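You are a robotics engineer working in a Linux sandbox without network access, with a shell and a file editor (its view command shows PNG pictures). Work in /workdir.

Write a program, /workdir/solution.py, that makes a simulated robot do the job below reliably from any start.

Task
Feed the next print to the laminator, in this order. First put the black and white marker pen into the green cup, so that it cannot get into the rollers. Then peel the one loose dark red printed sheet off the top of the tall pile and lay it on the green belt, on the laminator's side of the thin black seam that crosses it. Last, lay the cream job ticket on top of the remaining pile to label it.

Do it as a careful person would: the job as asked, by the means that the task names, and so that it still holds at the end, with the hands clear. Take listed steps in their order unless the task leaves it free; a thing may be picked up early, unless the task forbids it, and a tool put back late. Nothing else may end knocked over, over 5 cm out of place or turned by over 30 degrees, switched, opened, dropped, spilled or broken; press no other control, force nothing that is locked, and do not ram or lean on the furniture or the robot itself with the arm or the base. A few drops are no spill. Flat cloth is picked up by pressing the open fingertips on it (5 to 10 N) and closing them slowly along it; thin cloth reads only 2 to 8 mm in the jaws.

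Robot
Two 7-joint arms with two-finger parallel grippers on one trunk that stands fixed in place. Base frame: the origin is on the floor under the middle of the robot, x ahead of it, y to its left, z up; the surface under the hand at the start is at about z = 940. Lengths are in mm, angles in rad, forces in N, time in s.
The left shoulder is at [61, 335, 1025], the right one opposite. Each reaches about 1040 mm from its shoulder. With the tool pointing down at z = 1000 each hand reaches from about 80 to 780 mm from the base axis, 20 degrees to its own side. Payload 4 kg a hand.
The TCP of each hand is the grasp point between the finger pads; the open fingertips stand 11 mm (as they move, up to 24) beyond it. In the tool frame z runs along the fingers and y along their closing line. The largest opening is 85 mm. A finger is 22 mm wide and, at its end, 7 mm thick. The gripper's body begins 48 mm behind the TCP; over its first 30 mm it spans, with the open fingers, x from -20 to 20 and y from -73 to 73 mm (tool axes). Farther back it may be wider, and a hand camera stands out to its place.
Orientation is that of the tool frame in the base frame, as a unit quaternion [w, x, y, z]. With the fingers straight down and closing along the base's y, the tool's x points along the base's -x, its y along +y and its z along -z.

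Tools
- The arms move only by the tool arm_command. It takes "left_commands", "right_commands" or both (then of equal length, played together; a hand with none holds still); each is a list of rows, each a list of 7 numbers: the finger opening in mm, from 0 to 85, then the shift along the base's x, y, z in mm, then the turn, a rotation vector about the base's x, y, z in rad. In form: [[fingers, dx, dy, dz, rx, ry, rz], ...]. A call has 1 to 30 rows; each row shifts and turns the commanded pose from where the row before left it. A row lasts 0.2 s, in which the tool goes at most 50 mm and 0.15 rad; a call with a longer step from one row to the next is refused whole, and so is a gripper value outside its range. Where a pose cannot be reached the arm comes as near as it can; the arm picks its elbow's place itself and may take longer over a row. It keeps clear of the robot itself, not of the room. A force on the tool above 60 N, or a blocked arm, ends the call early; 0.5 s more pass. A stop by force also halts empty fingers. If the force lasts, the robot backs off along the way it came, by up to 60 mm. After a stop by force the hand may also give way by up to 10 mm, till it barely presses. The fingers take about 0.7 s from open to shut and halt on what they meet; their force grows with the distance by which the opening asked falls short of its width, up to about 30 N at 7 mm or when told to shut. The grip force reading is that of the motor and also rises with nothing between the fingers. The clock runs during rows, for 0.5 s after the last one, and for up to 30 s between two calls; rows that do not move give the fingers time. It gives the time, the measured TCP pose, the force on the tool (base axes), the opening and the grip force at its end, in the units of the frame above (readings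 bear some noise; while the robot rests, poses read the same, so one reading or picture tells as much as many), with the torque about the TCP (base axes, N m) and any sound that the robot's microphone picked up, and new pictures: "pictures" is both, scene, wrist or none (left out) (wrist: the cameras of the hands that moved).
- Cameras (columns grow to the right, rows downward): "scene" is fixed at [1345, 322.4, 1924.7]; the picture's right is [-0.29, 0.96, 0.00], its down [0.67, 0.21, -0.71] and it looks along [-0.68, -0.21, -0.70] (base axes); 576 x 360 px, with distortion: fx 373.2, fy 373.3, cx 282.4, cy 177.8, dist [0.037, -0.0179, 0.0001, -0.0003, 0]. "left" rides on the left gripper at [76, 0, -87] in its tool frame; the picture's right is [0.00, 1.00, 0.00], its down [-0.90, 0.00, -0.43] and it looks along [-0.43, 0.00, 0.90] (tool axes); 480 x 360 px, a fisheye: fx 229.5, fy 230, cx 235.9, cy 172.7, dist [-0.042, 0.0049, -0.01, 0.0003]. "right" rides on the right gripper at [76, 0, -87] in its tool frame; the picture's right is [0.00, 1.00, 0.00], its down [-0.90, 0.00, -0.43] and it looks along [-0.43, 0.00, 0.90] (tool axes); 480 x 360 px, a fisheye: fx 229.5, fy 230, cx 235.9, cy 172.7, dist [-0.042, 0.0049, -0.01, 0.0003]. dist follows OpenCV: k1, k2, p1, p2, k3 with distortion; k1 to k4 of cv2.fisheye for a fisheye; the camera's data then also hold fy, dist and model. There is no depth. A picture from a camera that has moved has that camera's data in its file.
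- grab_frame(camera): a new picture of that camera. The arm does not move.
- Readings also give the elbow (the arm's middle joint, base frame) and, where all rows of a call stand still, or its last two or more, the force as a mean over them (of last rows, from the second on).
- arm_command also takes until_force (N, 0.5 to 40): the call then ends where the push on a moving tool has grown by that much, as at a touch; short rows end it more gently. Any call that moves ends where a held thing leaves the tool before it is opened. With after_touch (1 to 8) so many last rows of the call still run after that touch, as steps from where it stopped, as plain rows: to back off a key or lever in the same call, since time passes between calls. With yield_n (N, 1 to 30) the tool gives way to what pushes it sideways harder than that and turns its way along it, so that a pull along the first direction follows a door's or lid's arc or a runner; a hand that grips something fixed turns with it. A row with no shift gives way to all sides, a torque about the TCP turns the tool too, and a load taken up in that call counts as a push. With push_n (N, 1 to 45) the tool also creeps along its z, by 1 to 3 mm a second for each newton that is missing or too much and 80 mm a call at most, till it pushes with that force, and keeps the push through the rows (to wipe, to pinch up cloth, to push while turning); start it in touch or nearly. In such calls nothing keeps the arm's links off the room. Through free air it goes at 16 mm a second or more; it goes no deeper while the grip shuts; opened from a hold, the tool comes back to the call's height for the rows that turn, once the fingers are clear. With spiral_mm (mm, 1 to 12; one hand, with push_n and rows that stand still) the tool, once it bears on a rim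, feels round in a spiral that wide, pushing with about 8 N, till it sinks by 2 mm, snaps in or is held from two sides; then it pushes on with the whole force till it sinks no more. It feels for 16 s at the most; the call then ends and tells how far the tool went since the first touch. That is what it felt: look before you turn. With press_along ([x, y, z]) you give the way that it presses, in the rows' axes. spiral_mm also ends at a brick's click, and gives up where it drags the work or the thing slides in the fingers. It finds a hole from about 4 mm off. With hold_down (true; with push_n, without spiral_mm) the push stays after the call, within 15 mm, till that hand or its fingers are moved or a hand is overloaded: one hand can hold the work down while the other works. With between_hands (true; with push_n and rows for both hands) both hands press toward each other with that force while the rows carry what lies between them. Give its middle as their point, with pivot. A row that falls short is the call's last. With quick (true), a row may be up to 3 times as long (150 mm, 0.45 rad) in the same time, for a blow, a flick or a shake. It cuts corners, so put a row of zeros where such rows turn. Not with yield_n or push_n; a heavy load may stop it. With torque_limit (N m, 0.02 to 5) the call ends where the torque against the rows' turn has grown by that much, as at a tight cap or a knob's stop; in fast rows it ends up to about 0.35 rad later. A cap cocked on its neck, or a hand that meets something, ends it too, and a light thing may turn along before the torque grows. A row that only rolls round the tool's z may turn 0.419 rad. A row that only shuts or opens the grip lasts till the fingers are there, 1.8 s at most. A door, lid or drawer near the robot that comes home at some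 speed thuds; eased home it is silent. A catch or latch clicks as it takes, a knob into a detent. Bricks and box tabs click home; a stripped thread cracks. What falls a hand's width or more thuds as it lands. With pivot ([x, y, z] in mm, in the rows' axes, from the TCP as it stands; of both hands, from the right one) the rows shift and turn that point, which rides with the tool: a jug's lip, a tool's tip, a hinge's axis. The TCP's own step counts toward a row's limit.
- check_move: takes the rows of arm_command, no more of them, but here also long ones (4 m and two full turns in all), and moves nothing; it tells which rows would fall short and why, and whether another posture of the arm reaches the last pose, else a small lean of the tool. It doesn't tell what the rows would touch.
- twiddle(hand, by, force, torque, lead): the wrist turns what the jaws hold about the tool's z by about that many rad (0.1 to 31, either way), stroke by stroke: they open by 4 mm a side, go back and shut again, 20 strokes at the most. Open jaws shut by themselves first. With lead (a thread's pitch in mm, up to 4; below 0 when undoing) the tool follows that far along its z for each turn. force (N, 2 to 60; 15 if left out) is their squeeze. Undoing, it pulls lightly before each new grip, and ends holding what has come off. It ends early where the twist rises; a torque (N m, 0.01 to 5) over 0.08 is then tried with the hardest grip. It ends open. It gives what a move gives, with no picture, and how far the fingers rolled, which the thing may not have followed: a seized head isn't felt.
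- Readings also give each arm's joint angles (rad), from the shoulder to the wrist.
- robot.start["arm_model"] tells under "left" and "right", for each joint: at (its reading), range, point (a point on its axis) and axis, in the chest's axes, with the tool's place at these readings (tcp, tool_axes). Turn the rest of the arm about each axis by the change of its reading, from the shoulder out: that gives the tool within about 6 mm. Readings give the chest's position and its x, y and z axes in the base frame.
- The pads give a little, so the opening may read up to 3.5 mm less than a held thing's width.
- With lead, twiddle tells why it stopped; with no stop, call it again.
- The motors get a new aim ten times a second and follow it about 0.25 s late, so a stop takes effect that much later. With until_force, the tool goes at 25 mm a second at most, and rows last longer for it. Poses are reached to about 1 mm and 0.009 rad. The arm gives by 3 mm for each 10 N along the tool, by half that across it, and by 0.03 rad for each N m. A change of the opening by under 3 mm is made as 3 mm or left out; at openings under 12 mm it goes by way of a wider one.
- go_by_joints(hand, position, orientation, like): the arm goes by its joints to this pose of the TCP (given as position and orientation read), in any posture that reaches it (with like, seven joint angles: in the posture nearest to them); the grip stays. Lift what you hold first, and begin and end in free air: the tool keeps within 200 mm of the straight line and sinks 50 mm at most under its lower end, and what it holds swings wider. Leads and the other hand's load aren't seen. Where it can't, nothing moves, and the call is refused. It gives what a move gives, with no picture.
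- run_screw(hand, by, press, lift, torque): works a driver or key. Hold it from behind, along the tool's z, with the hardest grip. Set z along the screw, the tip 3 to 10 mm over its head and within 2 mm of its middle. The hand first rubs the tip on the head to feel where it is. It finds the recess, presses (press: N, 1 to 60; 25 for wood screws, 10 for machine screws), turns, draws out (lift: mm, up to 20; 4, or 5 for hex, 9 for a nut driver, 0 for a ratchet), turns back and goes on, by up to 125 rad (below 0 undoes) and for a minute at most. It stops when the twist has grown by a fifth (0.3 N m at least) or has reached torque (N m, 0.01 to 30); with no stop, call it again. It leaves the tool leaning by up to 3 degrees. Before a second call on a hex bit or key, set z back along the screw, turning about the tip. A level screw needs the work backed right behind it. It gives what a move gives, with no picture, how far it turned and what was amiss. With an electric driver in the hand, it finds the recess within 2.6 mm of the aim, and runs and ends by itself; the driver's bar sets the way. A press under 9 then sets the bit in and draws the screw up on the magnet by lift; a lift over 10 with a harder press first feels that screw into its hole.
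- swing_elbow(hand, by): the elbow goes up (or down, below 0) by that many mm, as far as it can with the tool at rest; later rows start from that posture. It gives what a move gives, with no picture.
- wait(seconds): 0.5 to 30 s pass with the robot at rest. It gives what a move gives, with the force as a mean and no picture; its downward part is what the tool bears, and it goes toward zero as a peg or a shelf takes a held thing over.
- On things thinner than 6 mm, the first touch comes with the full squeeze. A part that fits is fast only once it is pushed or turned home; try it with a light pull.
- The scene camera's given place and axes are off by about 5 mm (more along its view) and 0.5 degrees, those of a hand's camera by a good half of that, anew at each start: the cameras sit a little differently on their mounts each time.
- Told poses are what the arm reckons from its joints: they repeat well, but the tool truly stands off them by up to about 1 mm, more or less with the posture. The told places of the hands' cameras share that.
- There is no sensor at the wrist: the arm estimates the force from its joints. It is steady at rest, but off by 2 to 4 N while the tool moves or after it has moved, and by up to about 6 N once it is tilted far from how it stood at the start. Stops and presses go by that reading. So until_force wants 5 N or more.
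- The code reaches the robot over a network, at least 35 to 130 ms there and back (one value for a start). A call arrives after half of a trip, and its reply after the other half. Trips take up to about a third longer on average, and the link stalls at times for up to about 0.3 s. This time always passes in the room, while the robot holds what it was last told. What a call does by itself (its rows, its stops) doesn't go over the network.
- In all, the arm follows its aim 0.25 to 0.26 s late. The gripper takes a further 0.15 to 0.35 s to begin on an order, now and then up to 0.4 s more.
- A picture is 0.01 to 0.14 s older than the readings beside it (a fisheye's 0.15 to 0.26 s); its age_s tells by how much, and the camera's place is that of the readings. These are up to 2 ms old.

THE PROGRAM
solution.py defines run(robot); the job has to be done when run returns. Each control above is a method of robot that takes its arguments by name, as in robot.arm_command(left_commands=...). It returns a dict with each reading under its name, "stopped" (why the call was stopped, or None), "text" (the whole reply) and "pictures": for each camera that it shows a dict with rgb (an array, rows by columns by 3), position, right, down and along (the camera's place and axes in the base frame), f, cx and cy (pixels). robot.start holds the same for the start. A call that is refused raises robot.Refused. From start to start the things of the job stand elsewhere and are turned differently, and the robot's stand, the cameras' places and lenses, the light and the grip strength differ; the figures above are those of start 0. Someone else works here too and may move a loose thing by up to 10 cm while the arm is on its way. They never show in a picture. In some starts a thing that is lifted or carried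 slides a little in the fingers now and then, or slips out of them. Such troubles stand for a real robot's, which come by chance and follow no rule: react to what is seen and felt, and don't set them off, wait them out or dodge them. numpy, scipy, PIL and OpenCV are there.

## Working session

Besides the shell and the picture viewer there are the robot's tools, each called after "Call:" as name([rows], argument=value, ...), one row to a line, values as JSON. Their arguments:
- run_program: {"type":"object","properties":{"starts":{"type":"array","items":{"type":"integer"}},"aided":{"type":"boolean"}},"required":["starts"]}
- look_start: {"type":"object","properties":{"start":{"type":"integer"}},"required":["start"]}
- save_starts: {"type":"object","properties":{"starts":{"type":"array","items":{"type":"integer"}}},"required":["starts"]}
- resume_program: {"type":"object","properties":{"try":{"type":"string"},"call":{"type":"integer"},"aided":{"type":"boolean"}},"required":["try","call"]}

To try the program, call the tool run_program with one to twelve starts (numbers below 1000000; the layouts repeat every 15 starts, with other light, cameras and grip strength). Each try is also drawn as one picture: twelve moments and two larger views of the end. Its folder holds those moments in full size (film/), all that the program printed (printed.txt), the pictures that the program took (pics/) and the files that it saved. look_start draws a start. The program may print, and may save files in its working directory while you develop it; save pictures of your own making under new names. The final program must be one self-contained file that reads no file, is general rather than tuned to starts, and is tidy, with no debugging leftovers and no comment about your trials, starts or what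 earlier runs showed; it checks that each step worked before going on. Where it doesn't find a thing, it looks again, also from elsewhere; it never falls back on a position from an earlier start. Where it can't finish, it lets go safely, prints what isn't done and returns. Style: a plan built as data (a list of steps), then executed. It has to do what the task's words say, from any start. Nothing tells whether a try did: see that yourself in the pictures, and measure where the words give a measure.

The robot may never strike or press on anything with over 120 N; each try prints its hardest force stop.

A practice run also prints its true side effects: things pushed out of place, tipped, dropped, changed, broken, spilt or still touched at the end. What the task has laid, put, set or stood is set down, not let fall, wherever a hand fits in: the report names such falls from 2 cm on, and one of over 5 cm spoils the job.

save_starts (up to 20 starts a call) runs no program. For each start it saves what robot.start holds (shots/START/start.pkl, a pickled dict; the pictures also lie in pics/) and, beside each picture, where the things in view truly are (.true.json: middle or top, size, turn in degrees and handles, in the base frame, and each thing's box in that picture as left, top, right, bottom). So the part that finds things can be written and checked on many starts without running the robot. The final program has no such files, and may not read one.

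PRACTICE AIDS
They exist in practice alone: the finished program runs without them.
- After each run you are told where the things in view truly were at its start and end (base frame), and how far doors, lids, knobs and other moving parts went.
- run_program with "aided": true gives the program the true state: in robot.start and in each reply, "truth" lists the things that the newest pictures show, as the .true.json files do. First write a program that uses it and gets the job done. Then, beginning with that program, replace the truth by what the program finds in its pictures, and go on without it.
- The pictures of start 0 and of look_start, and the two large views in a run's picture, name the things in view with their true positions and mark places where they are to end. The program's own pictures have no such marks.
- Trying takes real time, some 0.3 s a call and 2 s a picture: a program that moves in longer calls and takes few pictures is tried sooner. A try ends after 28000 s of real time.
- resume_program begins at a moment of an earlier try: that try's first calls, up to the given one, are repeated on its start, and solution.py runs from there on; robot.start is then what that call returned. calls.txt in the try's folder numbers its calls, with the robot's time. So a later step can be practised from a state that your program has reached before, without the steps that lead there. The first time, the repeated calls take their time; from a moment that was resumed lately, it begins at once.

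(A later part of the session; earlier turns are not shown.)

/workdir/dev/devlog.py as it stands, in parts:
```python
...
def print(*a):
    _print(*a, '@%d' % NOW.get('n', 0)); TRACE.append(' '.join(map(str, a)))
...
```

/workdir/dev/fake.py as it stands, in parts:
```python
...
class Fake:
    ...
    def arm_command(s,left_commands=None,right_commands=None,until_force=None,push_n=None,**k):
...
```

Call:
run_program(starts=[24,26,28,17], aided=true)

```text
start 24: the program ran to its end; ended at 363 s after 166 calls; force stops 0; side effects: none; picture: runs/012_start24/film.png
truly, at the start (base frame, mm): marker pen middle [692.0, -58.0, 949.0], turned 57.0 degrees; green plastic cup middle [668.0, -281.0, 1015.0], turned -97.0 degrees; printed sheet middle [626.0, 398.0, 1162.0], its own corners [[371.0, 590.0, 1163.0], [361.0, 220.0, 1162.0], [881.0, 206.0, 1162.0], [891.0, 576.0, 1163.0]], 100% lying open; feed belt top [760.0, 9.0, 940.0], turned -90.0 degrees; job ticket middle [350.0, -280.0, 940.0], its own corners [[282.0, -220.0, 940.0], [271.0, -324.0, 940.0], [418.0, -340.0, 940.0], [429.0, -236.0, 940.0]], 100% lying open; top print stack top [626.0, 398.0, 1160.0], turned -90.0 degrees; emergency stop middle [332.0, 499.0, 969.0], slid to 0.0 (shut 0.0, open 7.0); bottle cap middle [545.0, -385.0, 1168.0], turned -90.0 degrees; speed knob middle [336.0, 566.0, 950.0], turned to 0.0 degrees (shut -135.0, open 135.0); water bottle middle [545.0, -385.0, 1056.0], turned -90.0 degrees; green start button middle [393.0, 566.0, 955.0], slid to -0.0 (shut 0.0, open 5.0); red stop button middle [393.0, 509.0, 955.0], slid to -0.0 (shut 0.0, open 5.0); paper slip middle [309.0, 338.0, 940.0], its own corners [[304.0, 358.0, 940.0], [304.0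, 318.0, 940.0], [315.0, 318.0, 940.0], [315.0, 358.0, 940.0]], 100% lying open; flattened black plastic bag middle [572.0, -600.0, 943.0], its own corners [[457.0, -517.0, 940.0], [487.0, -710.0, 948.0], [688.0, -683.0, 940.0], [658.0, -490.0, 948.0]], 97% lying open; stack of printed sheets middle [628.0, 398.0, 1144.0], turned -91.0 degrees; stack of printed sheets middle [656.0, 394.0, 1113.0], turned -90.0 degrees
truly, at the end (base frame, mm): marker pen middle [679.0, -280.0, 1011.0], turned -172.0 degrees; green plastic cup middle [668.0, -281.0, 1015.0], turned -97.0 degrees; printed sheet middle [767.0, 22.0, 940.0], its own corners [[507.0, 207.0, 940.0], [507.0, -163.0, 940.0], [1027.0, -163.0, 940.0], [1027.0, 207.0, 940.0]], 100% lying open; feed belt top [760.0, 9.0, 940.0], turned -90.0 degrees; job ticket middle [568.0, 398.0, 1161.0], its own corners [[477.0, 388.0, 1161.0], [547.0, 310.0, 1160.0], [658.0, 408.0, 1161.0], [588.0, 487.0, 1161.0]], 100% lying open; top print stack top [626.0, 398.0, 1160.0], turned -90.0 degrees; bottle cap middle [545.0, -385.0, 1168.0], turned -90.0 degrees; stack of printed sheets middle [628.0, 398.0, 1144.0], turned -91.0 degrees; emergency stop middle [332.0, 499.0, 969.0], slid to 0.0 (shut 0.0, open 7.0); water bottle middle [545.0, -385.0, 1056.0], turned -90.0 degrees; stack of printed sheets middle [656.0, 394.0, 1113.0], turned -90.0 degrees; speed knob middle [336.0, 566.0, 950.0], turned to 0.0 degrees (shut -135.0, open 135.0)
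truly, parts that move: emergency stop slides from 0 (shut) to 7 (open) mm: 0 at the start, 0 to 0 on the way, 0 at the end; speed knob turns from -135 (shut) to 135 (open) degrees: 0 at the start, 0 to 0 on the way, 0 at the end; green start button slides from 0 (shut) to 5 (open) mm: -0 at the start, -0 to -0 on the way, -0 at the end; red stop button slides from 0 (shut) to 5 (open) mm: -0 at the start, -0 to -0 on the way, -0 at the end; conveyor belt slides from -3 (shut) to 3 (open) mm: -0 at the start, -0 to -0 on the way, 0 at the end; spray bottle trigger turns from 0 (shut) to 20 (open) degrees: -0 at the start, -0 to -0 on the way, -0 at the end; main switch turns from 0 (shut) to 90 (open) degrees: 90 at the start, 90 to 90 on the way, 90 at the end
While trying to put the marker pen into the cup: stopped (right hand): the held thing left the tool; the commanded pose is now the measured one @26
While trying to put the marker pen into the cup: stopped in row 5 (right hand): the held thing left the tool; the commanded pose is now the measured one @43
Done. @162
wall 470 cpu 14 @162

start 26: the program ran to its end; ended at 240 s after 114 calls; force stops 0; side effects: none; picture: runs/012_start26/film.png
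truly, at the start (base frame, mm): marker pen middle [570.0, 139.0, 949.0], turned -80.0 degrees; green plastic cup middle [554.0, -197.0, 1015.0], turned -176.0 degrees; printed sheet middle [576.0, 448.0, 1161.0], its own corners [[321.0, 640.0, 1161.0], [311.0, 270.0, 1160.0], [831.0, 256.0, 1160.0], [841.0, 626.0, 1161.0]], 100% lying open; feed belt top [710.0, 59.0, 940.0], turned -90.0 degrees; job ticket middle [300.0, -230.0, 940.0], its own corners [[232.0, -170.0, 940.0], [221.0, -274.0, 940.0], [368.0, -290.0, 940.0], [379.0, -186.0, 940.0]], 100% lying open; top print stack top [576.0, 448.0, 1160.0], turned -90.0 degrees; bottle cap middle [495.0, -335.0, 1168.0], turned -90.0 degrees; water bottle middle [495.0, -335.0, 1056.0], turned -90.0 degrees; stack of printed sheets middle [606.0, 444.0, 1113.0], turned -90.0 degrees; stack of printed sheets middle [609.0, 443.0, 1081.0], turned -90.0 degrees; stack of printed sheets middle [578.0, 448.0, 1144.0], turned -91.0 degrees; waste paper pad middle [582.0, 382.0, 953.0], turned -90.0 degrees; stack of printed sheets middle [608.0, 444.0, 1049.0], turned -90.0 degrees; waste paper pad middle [572.0, 406.0, 966.0], turned -91.0 degrees; stack of printed sheets middle [606.0, 443.0, 1017.0], turned -90.0 degrees; stack of printed sheets middle [604.0, 444.0, 986.0], turned -90.0 degrees
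truly, at the end (base frame, mm): marker pen middle [564.0, -194.0, 1011.0], turned 18.0 degrees; green plastic cup middle [555.0, -197.0, 1015.0], turned -176.0 degrees; printed sheet middle [712.0, 53.0, 940.0], its own corners [[459.0, 247.0, 940.0], [447.0, -123.0, 940.0], [966.0, -140.0, 940.0], [978.0, 230.0, 940.0]], 100% lying open; feed belt top [710.0, 59.0, 940.0], turned -90.0 degrees; job ticket middle [515.0, 446.0, 1161.0], its own corners [[429.0, 419.0, 1160.0], [512.0, 355.0, 1160.0], [602.0, 472.0, 1161.0], [519.0, 536.0, 1161.0]], 100% lying open; top print stack top [576.0, 448.0, 1160.0], turned -90.0 degrees; bottle cap middle [495.0, -335.0, 1168.0], turned -90.0 degrees; stack of printed sheets middle [578.0, 448.0, 1144.0], turned -91.0 degrees; water bottle middle [495.0, -335.0, 1056.0], turned -90.0 degrees; stack of printed sheets middle [606.0, 444.0, 1113.0], turned -90.0 degrees; emergency stop middle [282.0, 549.0, 969.0], slid to 0.0 (shut 0.0, open 7.0); stack of printed sheets middle [609.0, 443.0, 1081.0], turned -90.0 degrees; paper slip middle [259.0, 388.0, 940.0], its own corners [[254.0, 408.0, 940.0], [254.0, 368.0, 940.0], [265.0, 368.0, 940.0], [265.0, 408.0, 940.0]], 100% lying open
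truly, parts that move: emergency stop slides from 0 (shut) to 7 (open) mm: 0 at the start, 0 to 0 on the way, 0 at the end; conveyor belt slides from -3 (shut) to 3 (open) mm: 0 at the start, 0 to 0 on the way, 0 at the end; spray bottle trigger turns from 0 (shut) to 20 (open) degrees: -0 at the start, -0 to -0 on the way, -0 at the end; pressure lever turns from 0 (shut) to 55 (open) degrees: -0 at the start, -0 to -0 on the way, -0 at the end; main switch turns from 0 (shut) to 90 (open) degrees: 90 at the start, 90 to 90 on the way, 90 at the end
Done. @114
wall 350 cpu 10 @114

start 28: the program ran to its end; ended at 392 s after 187 calls; force stops 0; side effects: none; picture: runs/012_start28/film.png
truly, at the start (base frame, mm): marker pen middle [494.0, -52.0, 949.0], turned -39.0 degrees; green plastic cup middle [510.0, -182.0, 1015.0], turned 26.0 degrees; printed sheet middle [576.0, 448.0, 1161.0], its own corners [[321.0, 640.0, 1161.0], [311.0, 270.0, 1160.0], [831.0, 256.0, 1160.0], [841.0, 626.0, 1161.0]], 100% lying open; feed belt top [710.0, 59.0, 940.0], turned -90.0 degrees; job ticket middle [300.0, -230.0, 940.0], its own corners [[232.0, -170.0, 940.0], [221.0, -274.0, 940.0], [368.0, -290.0, 940.0], [379.0, -186.0, 940.0]], 100% lying open; top print stack top [576.0, 448.0, 1160.0], turned -90.0 degrees; bottle cap middle [495.0, -335.0, 1168.0], turned -90.0 degrees; water bottle middle [495.0, -335.0, 1056.0], turned -90.0 degrees; stack of printed sheets middle [606.0, 444.0, 1113.0], turned -90.0 degrees; stack of printed sheets middle [609.0, 443.0, 1081.0], turned -90.0 degrees; stack of printed sheets middle [578.0, 448.0, 1144.0], turned -91.0 degrees; waste paper pad middle [582.0, 382.0, 953.0], turned -90.0 degrees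; stack of printed sheets middle [608.0, 444.0, 1049.0], turned -90.0 degrees; waste paper pad middle [572.0, 406.0, 966.0], turned -91.0 degrees; stack of printed sheets middle [606.0, 443.0, 1017.0], turned -90.0 degrees; stack of printed sheets middle [604.0, 444.0, 986.0], turned -90.0 degrees
truly, at the end (base frame, mm): marker pen middle [521.0, -179.0, 1011.0], turned -146.0 degrees; green plastic cup middle [510.0, -182.0, 1015.0], turned 26.0 degrees; printed sheet middle [706.0, 60.0, 940.0], its own corners [[448.0, 248.0, 940.0], [445.0, -122.0, 940.0], [965.0, -127.0, 940.0], [968.0, 243.0, 940.0]], 100% lying open; feed belt top [710.0, 59.0, 940.0], turned -90.0 degrees; job ticket middle [516.0, 448.0, 1161.0], its own corners [[433.0, 411.0, 1160.0], [523.0, 357.0, 1160.0], [598.0, 485.0, 1161.0], [508.0, 538.0, 1161.0]], 100% lying open; top print stack top [576.0, 448.0, 1160.0], turned -90.0 degrees; bottle cap middle [495.0, -335.0, 1168.0], turned -90.0 degrees; stack of printed sheets middle [578.0, 448.0, 1144.0], turned -91.0 degrees; water bottle middle [495.0, -335.0, 1056.0], turned -90.0 degrees; stack of printed sheets middle [606.0, 444.0, 1113.0], turned -90.0 degrees; emergency stop middle [282.0, 549.0, 969.0], slid to 0.0 (shut 0.0, open 7.0); stack of printed sheets middle [609.0, 443.0, 1081.0], turned -90.0 degrees; paper slip middle [259.0, 388.0, 940.0], its own corners [[254.0, 408.0, 940.0], [254.0, 368.0, 940.0], [265.0, 368.0, 940.0], [265.0, 408.0, 940.0]], 100% lying open
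truly, parts that move: emergency stop slides from 0 (shut) to 7 (open) mm: 0 at the start, 0 to 0 on the way, 0 at the end; spray bottle trigger turns from 0 (shut) to 20 (open) degrees: -0 at the start, -0 to -0 on the way, -0 at the end; conveyor belt slides from -3 (shut) to 3 (open) mm: 0 at the start, 0 to 0 on the way, 0 at the end; roller guard turns from 0 (shut) to 110 (open) degrees: -0 at the start, -0 to -0 on the way, -0 at the end; pressure lever turns from 0 (shut) to 55 (open) degrees: -0 at the start, -0 to -0 on the way, -0 at the end; main switch turns from 0 (shut) to 90 (open) degrees: 90 at the start, 90 to 90 on the way, 90 at the end
While trying to put the marker pen into the cup: stopped (right hand): the held thing left the tool; the commanded pose is now the measured one @24
While trying to put the marker pen into the cup: stopped in row 5 (right hand): the held thing left the tool; the commanded pose is now the measured one @39
While trying to put the marker pen into the cup: stopped (right hand): the held thing left the tool; the commanded pose is now the measured one @56
While trying to put the marker pen into the cup: stopped (right hand): the held thing left the tool; the commanded pose is now the measured one @73
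While trying to peel the printed sheet off the pile onto the belt: stopped in row 2 (left hand): the held thing left the tool; the commanded pose is now the measured one @113
While trying to have the sheet lie wholly on the belt, beyond the seam: stopped in row 3 (right hand): the held thing left the tool; the commanded pose is now the measured one @142
Done. @186
wall 500 cpu 18 @186

start 17: the program ran to its end; ended at 252 s after 117 calls; force stops 0; side effects: none; picture: runs/012_start17/film.png
truly, at the start (base frame, mm): marker pen middle [668.0, 98.0, 949.0], turned -61.0 degrees; green plastic cup middle [528.0, -189.0, 1015.0], turned -85.0 degrees; printed sheet middle [576.0, 448.0, 1161.0], its own corners [[321.0, 640.0, 1161.0], [311.0, 270.0, 1160.0], [831.0, 256.0, 1160.0], [841.0, 626.0, 1161.0]], 100% lying open; feed belt top [710.0, 59.0, 940.0], turned -90.0 degrees; job ticket middle [300.0, -230.0, 940.0], its own corners [[232.0, -170.0, 940.0], [221.0, -274.0, 940.0], [368.0, -290.0, 940.0], [379.0, -186.0, 940.0]], 100% lying open; top print stack top [576.0, 448.0, 1160.0], turned -90.0 degrees; bottle cap middle [495.0, -335.0, 1168.0], turned -90.0 degrees; water bottle middle [495.0, -335.0, 1056.0], turned -90.0 degrees; stack of printed sheets middle [606.0, 444.0, 1113.0], turned -90.0 degrees; stack of printed sheets middle [609.0, 443.0, 1081.0], turned -90.0 degrees; stack of printed sheets middle [578.0, 448.0, 1144.0], turned -91.0 degrees; waste paper pad middle [582.0, 382.0, 953.0], turned -90.0 degrees; stack of printed sheets middle [608.0, 444.0, 1049.0], turned -90.0 degrees; waste paper pad middle [572.0, 406.0, 966.0], turned -91.0 degrees; stack of printed sheets middle [606.0, 443.0, 1017.0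], turned -90.0 degrees; stack of printed sheets middle [604.0, 444.0, 986.0], turned -90.0 degrees
truly, at the end (base frame, mm): marker pen middle [540.0, -187.0, 1011.0], turned 28.0 degrees; green plastic cup middle [528.0, -189.0, 1015.0], turned -85.0 degrees; printed sheet middle [713.0, 54.0, 940.0], its own corners [[457.0, 246.0, 940.0], [448.0, -124.0, 940.0], [968.0, -137.0, 940.0], [977.0, 233.0, 940.0]], 100% lying open; feed belt top [710.0, 59.0, 940.0], turned -90.0 degrees; job ticket middle [515.0, 447.0, 1161.0], its own corners [[425.0, 437.0, 1161.0], [495.0, 359.0, 1160.0], [605.0, 458.0, 1161.0], [535.0, 536.0, 1161.0]], 100% lying open; top print stack top [576.0, 448.0, 1160.0], turned -90.0 degrees; bottle cap middle [495.0, -335.0, 1168.0], turned -90.0 degrees; stack of printed sheets middle [578.0, 448.0, 1144.0], turned -91.0 degrees; water bottle middle [495.0, -335.0, 1056.0], turned -90.0 degrees; stack of printed sheets middle [606.0, 444.0, 1113.0], turned -90.0 degrees; emergency stop middle [282.0, 549.0, 969.0], slid to 0.0 (shut 0.0, open 7.0); stack of printed sheets middle [609.0, 443.0, 1081.0], turned -90.0 degrees; paper slip middle [259.0, 388.0, 940.0], its own corners [[254.0, 408.0, 940.0], [254.0, 368.0, 940.0], [265.0, 368.0, 940.0], [265.0, 408.0, 940.0]], 100% lying open
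truly, parts that move: emergency stop slides from 0 (shut) to 7 (open) mm: 0 at the start, 0 to 0 on the way, 0 at the end; conveyor belt slides from -3 (shut) to 3 (open) mm: 0 at the start, 0 to 0 on the way, 0 at the end; spray bottle trigger turns from 0 (shut) to 20 (open) degrees: -0 at the start, -0 to -0 on the way, -0 at the end; pressure lever turns from 0 (shut) to 55 (open) degrees: -0 at the start, -0 to -0 on the way, -0 at the end
Done. @114
wall 375 cpu 16 @114
```

```bash
cd /workdir && awk '/^take_pen/{f=1} /^slide_sheet/{f=0} f' runs/012_start28/trace.txt | sed -E 's/ q=\[[^]]*\]//; s/\[.stopped.*//; s/ clr=[0-9-]+//' | grep -v "go_ \|choose" | cut -c1-130 | head -64
```

```text
take_pen
   #14 34.3 arm r p=[349.1, -169.9, 1289.1] F=[1.0, -2.9, 0.4] w=46.0   
   #17 42.7 arm r p=[452.9, -9.0, 1022.8] F=[2.8, -4.0, -0.7] w=46.4 {'pictures': 'wrist'}  
    find_pen [4] (array([500.4, -48.4, 949. ]), -39.0) score [0.7] ERR [6.4 3.6] -0.0
   #18 44.1 arm r p=[456.3, -12.8, 970.8] F=[1.6, -2.3, -2.4] w=46.4   
   #19 45.6 arm r p=[455.9, -11.9, 962.0] F=[2.3, -2.8, 0.0] w=46.4 {'until_force': 5} STOP 
   #20 46.5 arm r p=[454.6, -11.0, 965.0] F=[1.6, -2.1, 0.6] w=46.4   
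   #21 48.1 arm r p=[454.6, -11.0, 965.0] F=[1.7, -2.1, 0.6] w=16.7   
      truth marker pen [498.0, -48.0, 949.0] -40.0 2  
   #22 49.6 arm r p=[455.8, -12.3, 1032.9] F=[2.7, -3.0, -2.4] w=16.7   
      truth marker pen [499.0, -49.0, 1017.0] -39.0 2  
stand_pen_in_cup
      truth marker pen [651.0, -73.0, 1205.0] -47.0 63  
      truth marker pen [668.0, 10.0, 949.0] -63.0 17  
While trying to put the marker pen into the cup: stopped (right hand): the held thing left the tool; the commanded pose is now the
   #25 57.9 arm r p=[617.7, -59.0, 1256.2] F=[1.7, -3.6, -2.0] w=27.9   
   #26 58.9 arm r p=[617.3, -59.7, 1269.5] F=[3.5, -3.4, -1.3] w=27.9   
look_into_cup
   #28 68.2 arm r p=[402.3, -216.2, 1168.4] F=[1.5, -3.2, -1.2] w=27.9   
   #29 68.9 arm r p=[402.5, -216.3, 1168.7] F=[1.6, -3.5, -1.3] w=27.9 {'pictures': 'wrist'}  
    find_cup [5] (array([ 513.5, -177.1,  940. ]), -0.4) score [0.61] ERR [3.5 4.9] -0.0
    cup_holds_pen [5] False score [] 
locate_pen
   #30 70.8 arm r p=[403.9, -70.0, 1178.6] F=[1.2, -1.6, -1.9] w=27.9   
   #31 71.5 arm r p=[403.9, -70.4, 1178.6] F=[1.3, -1.6, -1.9] w=27.9 {'pictures': 'wrist'}  
    find_pen [6] (array([672. ,  15.9, 949. ]), -63.4) score [0.7] ERR [4.  5.9] -0.4
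bring_pen_into_reach
   #32 73.4 arm r p=[403.9, -70.5, 1178.7] F=[1.3, -1.6, -2.0] w=58.7   
   #33 77.6 arm r p=[672.2, 20.1, 1020.5] F=[0.1, 0.3, -2.5] w=58.7   
   #34 78.3 arm r p=[672.3, 20.0, 1021.2] F=[0.1, 0.5, -2.7] w=58.7 {'pictures': 'wrist'}  
    find_pen [7] (array([665.3,  11.4, 949. ]), -63.4) score [0.7] ERR [-2.7  1.4] -0.4
   #35 79.7 arm r p=[664.7, 15.6, 970.8] F=[0.7, 0.0, 0.4] w=58.7   
   #36 81.5 arm r p=[665.9, 15.1, 961.5] F=[-0.7, -0.3, 0.5] w=58.7 {'until_force': 5} STOP 
   #37 82.4 arm r p=[665.7, 13.0, 968.1] F=[0.3, 0.6, -0.8] w=58.7   
   #38 84.6 arm r p=[665.9, 12.9, 968.3] F=[0.8, 0.0, 2.3] w=16.7   
      truth marker pen [665.0, 8.0, 949.0] -86.0 21  
   #39 85.9 arm r p=[664.2, 15.8, 1030.4] F=[0.1, 0.4, -2.3] w=0.0  STOP 
      truth marker pen [663.0, 14.0, 949.0] -87.0 18  
While trying to put the marker pen into the cup: stopped in row 5 (right hand): the held thing left the tool; the commanded pose i
   #40 87.4 arm r p=[664.3, 15.8, 1030.4] F=[-0.5, -0.1, -1.0] w=27.9   
   #41 88.7 arm r p=[664.0, 15.7, 1100.7] F=[0.7, 0.3, -1.6] w=27.9   
   #42 93.1 arm r p=[230.4, -330.1, 1319.3] F=[1.3, -3.5, -1.8] w=27.9   
look_into_cup
   #43 95.6 arm r p=[402.2, -214.8, 1168.0] F=[0.6, -2.1, -1.0] w=27.9   
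   #44 96.3 arm r p=[402.3, -214.8, 1168.5] F=[0.6, -2.1, -0.9] w=27.9 {'pictures': 'wrist'}  
    find_cup [8] (array([ 512.5, -177.1,  940. ]), -0.4) score [0.62] ERR [2.5 4.9] -0.0
    cup_holds_pen [8] False score [] 
locate_pen
   #45 98.2 arm r p=[404.1, -69.6, 1178.2] F=[1.3, -2.0, -0.9] w=27.9   
   #46 99.0 arm r p=[404.0, -69.7, 1178.2] F=[1.2, -1.9, -0.9] w=27.9 {'pictures': 'wrist'}  
    find_pen [9] (array([667.3,  21.8, 949. ]), -86.6) score [0.7] ERR [4.3 7.8] 0.4
bring_pen_into_reach
take_pen
   #47 100.8 arm r p=[404.0, -69.8, 1178.2] F=[1.3, -1.9, -1.0] w=46.0   
   #50 108.6 arm r p=[670.3, -35.2, 1022.9] F=[-0.9, 0.0, -1.7] w=46.0 {'pictures': 'wrist'}  
    find_pen [10] (array([660.5,  19.4, 949. ]), -86.6) score [0.7] ERR [-2.5  5.4] 0.4
   #51 110.0 arm r p=[664.4, -37.5, 971.4] F=[-0.9, -1.3, -0.9] w=46.0   
   #52 111.6 arm r p=[664.5, -37.6, 962.0] F=[-0.8, -0.8, -1.1] w=46.0 {'until_force': 5} STOP 
   #53 112.6 arm r p=[664.0, -39.6, 965.1] F=[-1.0, -0.5, -2.1] w=46.0   
   #54 114.3 arm r p=[664.0, -39.6, 964.9] F=[-0.9, -0.5, -1.9] w=19.9   
      truth marker pen [661.0, 14.0, 949.0] -87.0 26  
   #55 115.9 arm r p=[663.7, -38.2, 1033.1] F=[0.6, -0.5, -1.4] w=19.9   
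      truth marker pen [661.0, 16.0, 1017.0] -88.0 26  
stand_pen_in_cup
```

```bash
cd /workdir && f(){ sed -E 's/ q=\[[^]]*\]//; s/\[.stopped.*//; s/ clr=[0-9-]+//; s/ F=\[[^]]*\]//; s/ +/ /g' | cut -c1-110; }; for n in 28 24; do echo == $n; awk '/^stand_pen_in_cup/{f=1} /^While|^look_into/{if(f)print "--"; f=0} f' runs/012_start$n/trace.txt | grep -v "find_cup\|green" | f; done; grep -B9 "@43" runs/012_start24/trace.txt | f
```

```text
== 28
stand_pen_in_cup
 choose right (9, -15) 1.1s
 #23 54.8 go_ r p=[606.3, -46.0, 1232.3] w=16.7 like0.02 
 truth marker pen [651.0, -73.0, 1205.0] -47.0 63 
 #24 56.2 go_ r p=[618.2, -61.4, 1257.4] w=0.0 like0.96 STOP ['heard: thud', 'stopped (right hand): the held t
 truth marker pen [668.0, 10.0, 949.0] -63.0 17 
--
stand_pen_in_cup
 choose right (9, -15) 1.1s
 #56 119.9 go_ r p=[594.8, -71.7, 1107.5] w=0.0 like0.06 STOP 
 truth marker pen [599.0, -124.0, 948.0] 143.0 141 
--
stand_pen_in_cup
 choose right (9, 15) 1.0s
 #73 154.0 go_ r p=[544.8, 30.1, 1379.2] w=0.0 like0.02 STOP ['heard: thud', 'stopped (right hand): the held t
 truth marker pen [631.0, 141.0, 954.0] 84.0 90 
--
stand_pen_in_cup
 choose right (9, 15) 1.1s
 #88 185.2 go_ r p=[571.4, 79.3, 1103.7] w=16.7 like0.04 
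 truth marker pen [571.0, 134.0, 1078.0] 96.0 113 
 #89 188.6 go_ r p=[405.8, -25.6, 1253.5] w=16.7 like0.11 
 truth marker pen [395.0, 2.0, 1202.0] 133.0 119 
 REFUSED go_by_joints was refused: it found no way there; nothing moved [2.31, -0.52, 1.29, 1.29, 0.66, 1.46, 
 #90 190.7 go_ r p=[431.5, -118.6, 1282.1] w=16.7 like0.02 
 truth marker pen [429.0, -103.0, 1225.0] 148.0 107 
 #91 192.9 go_ r p=[519.5, -172.3, 1242.6] w=16.7 like0.01 
 truth marker pen [523.0, -169.0, 1183.0] -156.0 92 
 #92 193.6 arm r p=[519.3, -172.4, 1242.8] w=16.7 {'pictures': 'wrist'} 
 #93 195.6 arm r p=[510.7, -187.0, 1147.2] w=16.7 
 truth marker pen [514.0, -184.0, 1088.0] -155.0 92 
 #94 196.4 arm r p=[510.7, -186.8, 1147.4] w=16.7 {'pictures': 'wrist'} 
 #95 199.7 arm r p=[509.7, -187.4, 1081.4] w=16.7 {'until_force': 5} 
 truth marker pen [513.0, -184.0, 1022.0] -156.0 92 
 #96 201.1 arm r p=[509.7, -187.5, 1081.5] w=27.9 
 truth marker pen [521.0, -179.0, 1011.0] -146.0 90 
 #97 202.8 arm r p=[509.4, -189.2, 1151.6] w=27.6 
--
== 24
stand_pen_in_cup
 choose right (9, 0) 0.6s
 #26 67.2 go_ r p=[659.4, -97.2, 1054.0] w=0.0 like1.27 STOP 
 truth marker pen [691.0, -50.0, 948.0] 62.0 53 
--
stand_pen_in_cup
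 choose right (9, 0) 0.6s
 REFUSED go_by_joints was refused: it found no way there; nothing moved [-0.12, 0.37, -0.49, 1.57, 2.19, -0.37
 #79 170.7 go_ r p=[607.0, -8.0, 1117.1] w=16.8 like0.07 
 truth marker pen [645.0, 38.0, 1110.0] 56.0 11 
 #80 174.2 go_ r p=[678.2, -36.8, 1184.5] w=16.8 like0.03 
 truth marker pen [703.0, 18.0, 1172.0] 78.0 36 
 #81 178.9 go_ r p=[693.6, -240.4, 1269.4] w=16.8 like0.02 
 truth marker pen [708.0, -214.0, 1215.0] 95.0 81 
 #82 180.5 go_ r p=[677.0, -277.8, 1242.5] w=16.8 like0.01 
 truth marker pen [682.0, -274.0, 1182.0] -176.0 79 
 #83 181.3 arm r p=[677.0, -277.9, 1242.1] w=16.8 {'pictures': 'wrist'} 
 #84 183.4 arm r p=[668.2, -283.8, 1147.2] w=16.8 
 truth marker pen [673.0, -280.0, 1087.0] -178.0 79 
 #85 184.2 arm r p=[668.4, -283.9, 1147.0] w=16.8 {'pictures': 'wrist'} 
 #86 187.7 arm r p=[665.9, -285.1, 1081.2] w=16.8 {'until_force': 5} 
 truth marker pen [670.0, -282.0, 1020.0] -177.0 79 
 #87 189.5 arm r p=[665.9, -285.2, 1081.3] w=27.6 
 truth marker pen [679.0, -280.0, 1011.0] -172.0 76 
 #88 191.3 arm r p=[665.5, -285.7, 1151.1] w=27.6 
--
```

```bash
cd /workdir && f(){ sed -E 's/ q=\[[^]]*\]//; s/\[.stopped.*//; s/ clr=[0-9-]+//; s/ +/ /g' | cut -c1-120; }; for n in 17 26; do echo == $n; awk '/^carry_ticket/{f=1} /^centre_ticket/{f=0} f' runs/012_start$n/trace.txt | grep -v "go_ " | f | head -24; done;  for n in 24 28; do grep -A30 ^carry_ticket runs/012_start$n/trace.txt | grep "truth job" | f | tr '\n' ';'; echo; done
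```

```text
== 17
carry_ticket_to_pile
 choose right (30, -90, (-80, -70)) 0.2s
 #90 196.7 arm r p=[198.6, -569.9, 1030.3] F=[-0.4, -0.4, 0.5] w=30.0 
 #93 205.3 arm r p=[111.6, -583.2, 944.2] F=[1.9, 0.2, 2.6] w=30.0 {'until_force': 7} 
 #94 207.3 arm r p=[111.5, -583.3, 944.1] F=[1.9, 0.2, 2.6] w=1.2 
 #95 209.8 arm r p=[182.6, -581.9, 1053.8] F=[1.7, 1.0, 1.1] w=1.2 
 truth job ticket [232.0, -578.0, 1015.0] 1072.0 0.79
 #96 217.3 arm r p=[374.3, 178.6, 1281.9] F=[1.6, 0.1, 2.6] w=1.2 
 truth job ticket [414.0, 204.0, 1241.0] 1300.0 0.77
 #97 220.0 arm r p=[482.1, 364.7, 1257.9] F=[2.1, -0.8, 2.8] w=1.2 
 truth job ticket [523.0, 393.0, 1219.0] 1276.0 0.81
 #98 222.2 arm r p=[493.2, 381.3, 1188.3] F=[2.2, 0.3, 3.0] w=1.2 
 truth job ticket [538.0, 418.0, 1169.0] 1205.0 1.0
 #99 223.7 arm r p=[493.1, 381.3, 1188.3] F=[2.2, 0.2, 3.0] w=18.5 
 #100 224.7 arm r p=[493.0, 383.2, 1195.4] F=[0.9, 0.4, 2.5] w=18.5 
 truth job ticket [537.0, 419.0, 1174.0] 1201.0 1.0
 #101 226.4 arm r p=[493.0, 382.8, 1196.1] F=[1.7, -0.4, 3.0] w=34.5 
 truth job ticket [535.0, 415.0, 1171.0] 1195.0 1.0
 #102 228.4 arm r p=[449.7, 310.1, 1196.5] F=[1.2, -0.3, 3.2] w=34.5 
 truth job ticket [489.0, 344.0, 1171.0] 1196.0 1.0
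 #103 229.6 arm r p=[439.2, 292.2, 1255.4] F=[0.8, -0.6, 2.5] w=34.5 
 truth job ticket [479.0, 327.0, 1200.0] 1246.0 0.89
look_at_pile
 #104 234.8 arm r p=[229.7, -329.6, 1320.6] F=[0.7, 0.6, 0.4] w=34.5 
== 26
carry_ticket_to_pile
 choose right (30, -90, (-80, -70)) 0.2s
 #88 182.8 arm r p=[205.7, -570.4, 1029.8] F=[0.2, -0.1, -2.4] w=29.7 
 #91 191.3 arm r p=[117.5, -583.0, 943.1] F=[1.9, 1.7, -2.7] w=29.7 {'until_force': 7} 
 #92 192.8 arm r p=[117.3, -583.0, 943.3] F=[2.2, 2.0, -2.0] w=1.2 
 #93 195.4 arm r p=[190.2, -582.6, 1053.4] F=[2.8, 1.5, -2.1] w=1.2 
 truth job ticket [241.0, -577.0, 1013.0] 1070.0 0.79
 #94 202.5 arm r p=[382.0, 175.6, 1282.1] F=[3.2, 1.0, -2.6] w=1.2 
 truth job ticket [424.0, 202.0, 1239.0] 1300.0 0.77
 #95 205.1 arm r p=[491.7, 363.2, 1257.7] F=[2.9, 1.5, -1.5] w=1.2 
 truth job ticket [535.0, 394.0, 1218.0] 1274.0 0.82
 #96 207.3 arm r p=[499.8, 381.9, 1188.2] F=[1.6, 0.8, -1.9] w=1.2 
 truth job ticket [547.0, 420.0, 1168.0] 1203.0 1.0
 #97 208.9 arm r p=[500.9, 381.8, 1188.3] F=[2.0, 2.2, -2.1] w=18.3 
 truth job ticket [548.0, 420.0, 1170.0] 1193.0 1.0
 #98 209.8 arm r p=[500.4, 380.6, 1195.9] F=[2.2, 1.9, -1.7] w=18.3 
 truth job ticket [547.0, 418.0, 1173.0] 1201.0 1.0
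 #99 211.4 arm r p=[500.4, 380.6, 1195.8] F=[2.3, 1.8, -1.6] w=34.5 
 truth job ticket [544.0, 415.0, 1170.0] 1194.0 1.0
 #100 213.4 arm r p=[456.0, 309.5, 1195.6] F=[2.6, 0.4, -1.3] w=34.5 
 truth job ticket [497.0, 345.0, 1170.0] 1194.0 1.0
 #101 214.6 arm r p=[447.3, 291.5, 1255.5] F=[2.9, 1.3, -2.9] w=34.5 
 truth job ticket [491.0, 331.0, 1198.0] 1243.0 0.9
look_at_pile
 truth job ticket [287.0, -580.0, 1014.0] 1071.0 0.79; truth job ticket [484.0, 180.0, 1244.0] 1304.0 0.78; truth job ticket [585.0, 341.0, 1219.0] 1276.0 0.81; truth job ticket [603.0, 364.0, 1169.0] 1204.0 1.0; truth job ticket [602.0, 363.0, 1174.0] 1200.0 1.0; truth job ticket [599.0, 360.0, 1171.0] 1195.0 1.0; truth job ticket [544.0, 296.0, 1170.0] 1194.0 1.0; truth job ticket [531.0, 279.0, 1201.0] 1246.0 0.88; truth job ticket [542.0, 265.0, 1160.0] 1160.0 1.0;
 truth job ticket [233.0, -582.0, 1014.0] 1071.0 0.79; truth job ticket [407.0, 181.0, 1238.0] 1299.0 0.76; truth job ticket [529.0, 392.0, 1219.0] 1276.0 0.82; truth job ticket [545.0, 417.0, 1169.0] 1204.0 1.0; truth job ticket [543.0, 417.0, 1174.0] 1199.0 1.0; truth job ticket [541.0, 413.0, 1170.0] 1193.0 1.0; truth job ticket [493.0, 344.0, 1171.0] 1194.0 1.0; truth job ticket [483.0, 327.0, 1199.0] 1244.0 0.89; truth job ticket [509.0, 311.0, 1160.0] 1160.0 1.0;
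```

```bash
cd /workdir && f(){ sed -E 's/ q=\[[^]]*\]//; s/\[.stopped.*//; s/ clr=[0-9-]+//; s/ +/ /g; s/array//' | cut -c1-130; }; awk '/^slide_sheet/{f=1} /^slide_ticket/{f=0} f' runs/012_start28/trace.txt | grep  "find_sheet\|push_n\|STOP\|While\|^[a-z]\|choose" | f;  for n in 17 24 26; do echo == $n; awk '/^slide_sheet/{f=1} /^slide_ticket/{f=0} f' runs/012_start$n/trace.txt | grep  "find_sheet\|While\|^sq" | f; done
```

```text
slide_sheet_over_edge
 find_sheet [20] (([ 576. , 450.7, 1160. ]), -1.4) score [0.59] ERR [-0. 2.7] 0.1
 choose left ((-10, 0), 0, 75, 180) 0.1s
 #104 213.1 arm l p=[573.4, 451.8, 1177.2] F=[0.8, -1.3, 2.6] w=78.1 {'until_force': 5} STOP 
 #105 214.2 arm l p=[573.2, 451.8, 1176.3] F=[1.4, -1.3, -1.4] w=80.4 {'push_n': 6} STOP 
 find_sheet [21] (([ 574.6, 449.3, 1160. ]), -0.7) score [0.59] ERR [-0.4 2.6] 0.4
 choose left ((-10, 0), 0, 75, 180) 0.1s
 #111 224.4 arm l p=[572.5, 450.6, 1176.6] F=[1.3, -0.1, -0.8] w=80.4 {'until_force': 5} STOP 
 #112 226.4 arm l p=[570.8, 407.5, 1175.4] F=[0.6, 2.5, 6.5] w=81.5 {'push_n': 6} 
 #113 227.3 arm l p=[570.8, 405.3, 1233.1] F=[2.1, -1.3, -1.3] w=80.0 STOP 
While trying to peel the printed sheet off the pile onto the belt: stopped in row 2 (left hand): the held thing left the tool; the
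look_at_belt
 find_sheet [22] None score [0.19] 
 find_sheet [23] None score [0.19] 
slide_sheet_over_edge
 find_sheet [24] (([ 572.2, 406.7, 1160. ]), -1.7) score [0.61] ERR [-0. 2.7] 0.1
peel_sheet_onto_belt
 choose right (1.0, 0, 0, -90) 0.4s
look_at_belt
 find_sheet [25] (([693.1, 34.3, 940. ]), -0.7) score [0.52] ERR [ 6.6 -2.7] -0.2
square_sheet
 choose right ((-100, -60), 0, 75, 180) 0.1s
 #140 291.1 arm r p=[598.6, -21.0, 957.6] F=[1.1, -1.6, 2.5] w=72.8 {'until_force': 5} STOP 
 #141 293.0 arm r p=[621.7, 6.2, 954.2] F=[-3.9, -3.8, 8.1] w=82.1 {'push_n': 6} 
 #142 294.0 arm r p=[622.8, 7.8, 1019.1] F=[0.0, -1.1, -0.4] w=80.4 STOP 
While trying to have the sheet lie wholly on the belt, beyond the seam: stopped in row 3 (right hand): the held thing left the too
look_at_belt
 find_sheet [26] (([712. , 62.1, 940. ]), -0.2) score [0.55] ERR [5.5 1.6] 0.4
== 17
 find_sheet [10] (([ 574.7, 452. , 1160. ]), -1.2) score [0.63] ERR [-1.3 4. ] 0.3
 find_sheet [11] (([ 573.7, 405.4, 1160. ]), -0.5) score [0.63] ERR [-0.8 3.9] 0.3
 find_sheet [12] (([698.3, 43.6, 940. ]), -0.2) score [0.6] ERR [-0.2 1.1] -0.3
square_sheet
 find_sheet [13] (([714.3, 54.2, 940. ]), -1.6) score [0.64] ERR [ 1.8 -0.3] -0.2
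== 24
 find_sheet [16] (([ 630.7, 401.4, 1160. ]), -1.4) score [0.63] ERR [4.7 3.4] 0.1
 find_sheet [17] (([ 626.9, 354.7, 1160. ]), -2.2) score [0.64] ERR [3.6 4. ] 0.0
 find_sheet [18] (([688.7, 34.8, 940. ]), -9.8) score [0.58] ERR [-4.3 -5.9] -0.7
square_sheet
 find_sheet [19] (([770. , 28.9, 940. ]), -0.4) score [0.63] ERR [3. 6.9] -0.4
== 26
 find_sheet [8] (([ 582.7, 449.4, 1160. ]), -1.4) score [0.61] ERR [6.7 1.4] 0.1
 find_sheet [9] (([ 580.3, 405.5, 1160. ]), -3.4) score [0.63] ERR [6.3 2. ] 0.2
 find_sheet [10] (([700.1, 38.7, 940. ]), 0.1) score [0.6] ERR [ 3.1 -1.3] -0.2
square_sheet
 find_sheet [11] (([714.7, 47.9, 940. ]), -2.1) score [0.63] ERR [ 4.5 -2.3] -0.2
square_sheet
 find_sheet [12] (([716.2, 50.7, 940. ]), -2.1) score [0.64] ERR [ 4.2 -2. ] -0.1
square_sheet
 find_sheet [13] (([716.2, 52.1, 940. ]), -2.1) score [0.64] ERR [ 3.7 -1.4] -0.2
```

```bash
cd /workdir && cat > solution.py <<'E'
import numpy as np
def run(robot):
    def show(r):
        t=[t for t in r.get('truth',[]) if t['name']=='marker pen']
        print(round(r['time'],1),r['right_position'],r['right_width'],r['right_finger_force'],t and (t[0]['centre'],t[0].get('tilt')),(r['stopped'] or '')[:12])
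    show(robot.start)
    for i in range(4): show(robot.arm_command(right_commands=[[0,0,0,10,0,0,0]],pictures='wrist' if i==0 else 'none'))
    for i in range(10):
        r=robot.wait(seconds=1.5); show(r)
        if r['right_width']<5: break
E
```

```text
(no output)
```

Call:
resume_program(try="012_start28", call=38, aided=true)

```text
start 28: the program ran to its end; ended at 89 s after 5 calls; force stops 0; side effects: none; picture: runs/013_start28/film.png
truly, at the start (base frame, mm): marker pen middle [494.0, -52.0, 949.0], turned -39.0 degrees; green plastic cup middle [510.0, -182.0, 1015.0], turned 26.0 degrees; printed sheet middle [576.0, 448.0, 1161.0], its own corners [[321.0, 640.0, 1161.0], [311.0, 270.0, 1160.0], [831.0, 256.0, 1160.0], [841.0, 626.0, 1161.0]], 100% lying open; feed belt top [710.0, 59.0, 940.0], turned -90.0 degrees; job ticket middle [300.0, -230.0, 940.0], its own corners [[232.0, -170.0, 940.0], [221.0, -274.0, 940.0], [368.0, -290.0, 940.0], [379.0, -186.0, 940.0]], 100% lying open; top print stack top [576.0, 448.0, 1160.0], turned -90.0 degrees; bottle cap middle [495.0, -335.0, 1168.0], turned -90.0 degrees; water bottle middle [495.0, -335.0, 1056.0], turned -90.0 degrees; stack of printed sheets middle [606.0, 444.0, 1113.0], turned -90.0 degrees; stack of printed sheets middle [609.0, 443.0, 1081.0], turned -90.0 degrees; stack of printed sheets middle [578.0, 448.0, 1144.0], turned -91.0 degrees; waste paper pad middle [582.0, 382.0, 953.0], turned -90.0 degrees; stack of printed sheets middle [608.0, 444.0, 1049.0], turned -90.0 degrees; waste paper pad middle [572.0, 406.0, 966.0], turned -91.0 degrees; stack of printed sheets middle [606.0, 443.0, 1017.0], turned -90.0 degrees; stack of printed sheets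 middle [604.0, 444.0, 986.0], turned -90.0 degrees
truly, at the end (base frame, mm): marker pen middle [665.0, 11.0, 949.0], turned -86.0 degrees; green plastic cup middle [510.0, -182.0, 1015.0], turned 26.0 degrees; printed sheet middle [576.0, 448.0, 1161.0], its own corners [[321.0, 640.0, 1161.0], [311.0, 270.0, 1160.0], [831.0, 256.0, 1160.0], [841.0, 626.0, 1161.0]], 100% lying open; feed belt top [710.0, 59.0, 940.0], turned -90.0 degrees; job ticket middle [300.0, -230.0, 940.0], its own corners [[232.0, -170.0, 940.0], [221.0, -274.0, 940.0], [368.0, -290.0, 940.0], [379.0, -186.0, 940.0]], 100% lying open; top print stack top [576.0, 448.0, 1160.0], turned -90.0 degrees; conveyor belt middle [914.0, 59.0, 934.0], slid to 0.0 (shut -3.0, open 3.0); sponge middle [750.0, -240.0, 956.0]; stack of printed sheets middle [578.0, 448.0, 1144.0], turned -91.0 degrees; waste paper pad middle [582.0, 382.0, 953.0], turned -90.0 degrees; water bottle middle [495.0, -335.0, 1056.0], turned -90.0 degrees; spray bottle middle [930.0, -280.0, 1075.0], turned 110.0 degrees; waste paper pad middle [572.0, 406.0, 966.0], turned -91.0 degrees; stack of printed sheets middle [606.0, 444.0, 1113.0], turned -90.0 degrees; bottle cap middle [495.0, -335.0, 1168.0], turned -90.0 degrees; stack of printed sheets middle [609.0, 443.0, 1081.0], turned -90.0 degrees
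truly, parts that move: spray bottle trigger turns from 0 (shut) to 20 (open) degrees: -0 at the start, -0 to -0 on the way, -0 at the end; conveyor belt slides from -3 (shut) to 3 (open) mm: 0 at the start, 0 to 0 on the way, 0 at the end; roller guard turns from 0 (shut) to 110 (open) degrees: -0 at the start, -0 to -0 on the way, -0 at the end
84.6 [665.9, 13.4, 968.3] 16.7 23.4 ([665.0, 8.0, 949.0], 21) 
85.3 [665.4, 12.9, 976.8] 16.7 23.7 ([664.0, 8.0, 957.0], 21) 
86.1 [665.5, 12.8, 987.9] 16.7 0.0 ([664.0, 9.0, 958.0], 26) 
86.6 [665.5, 13.0, 990.1] 0.0 19.1 ([665.0, 11.0, 949.0], 18) stopped in r
87.4 [665.5, 12.9, 1000.9] 0.0 19.7 ([665.0, 11.0, 949.0], 18) 
89.4 [665.4, 13.0, 1000.5] 0.0 20.0 ([665.0, 11.0, 949.0], 18)
```

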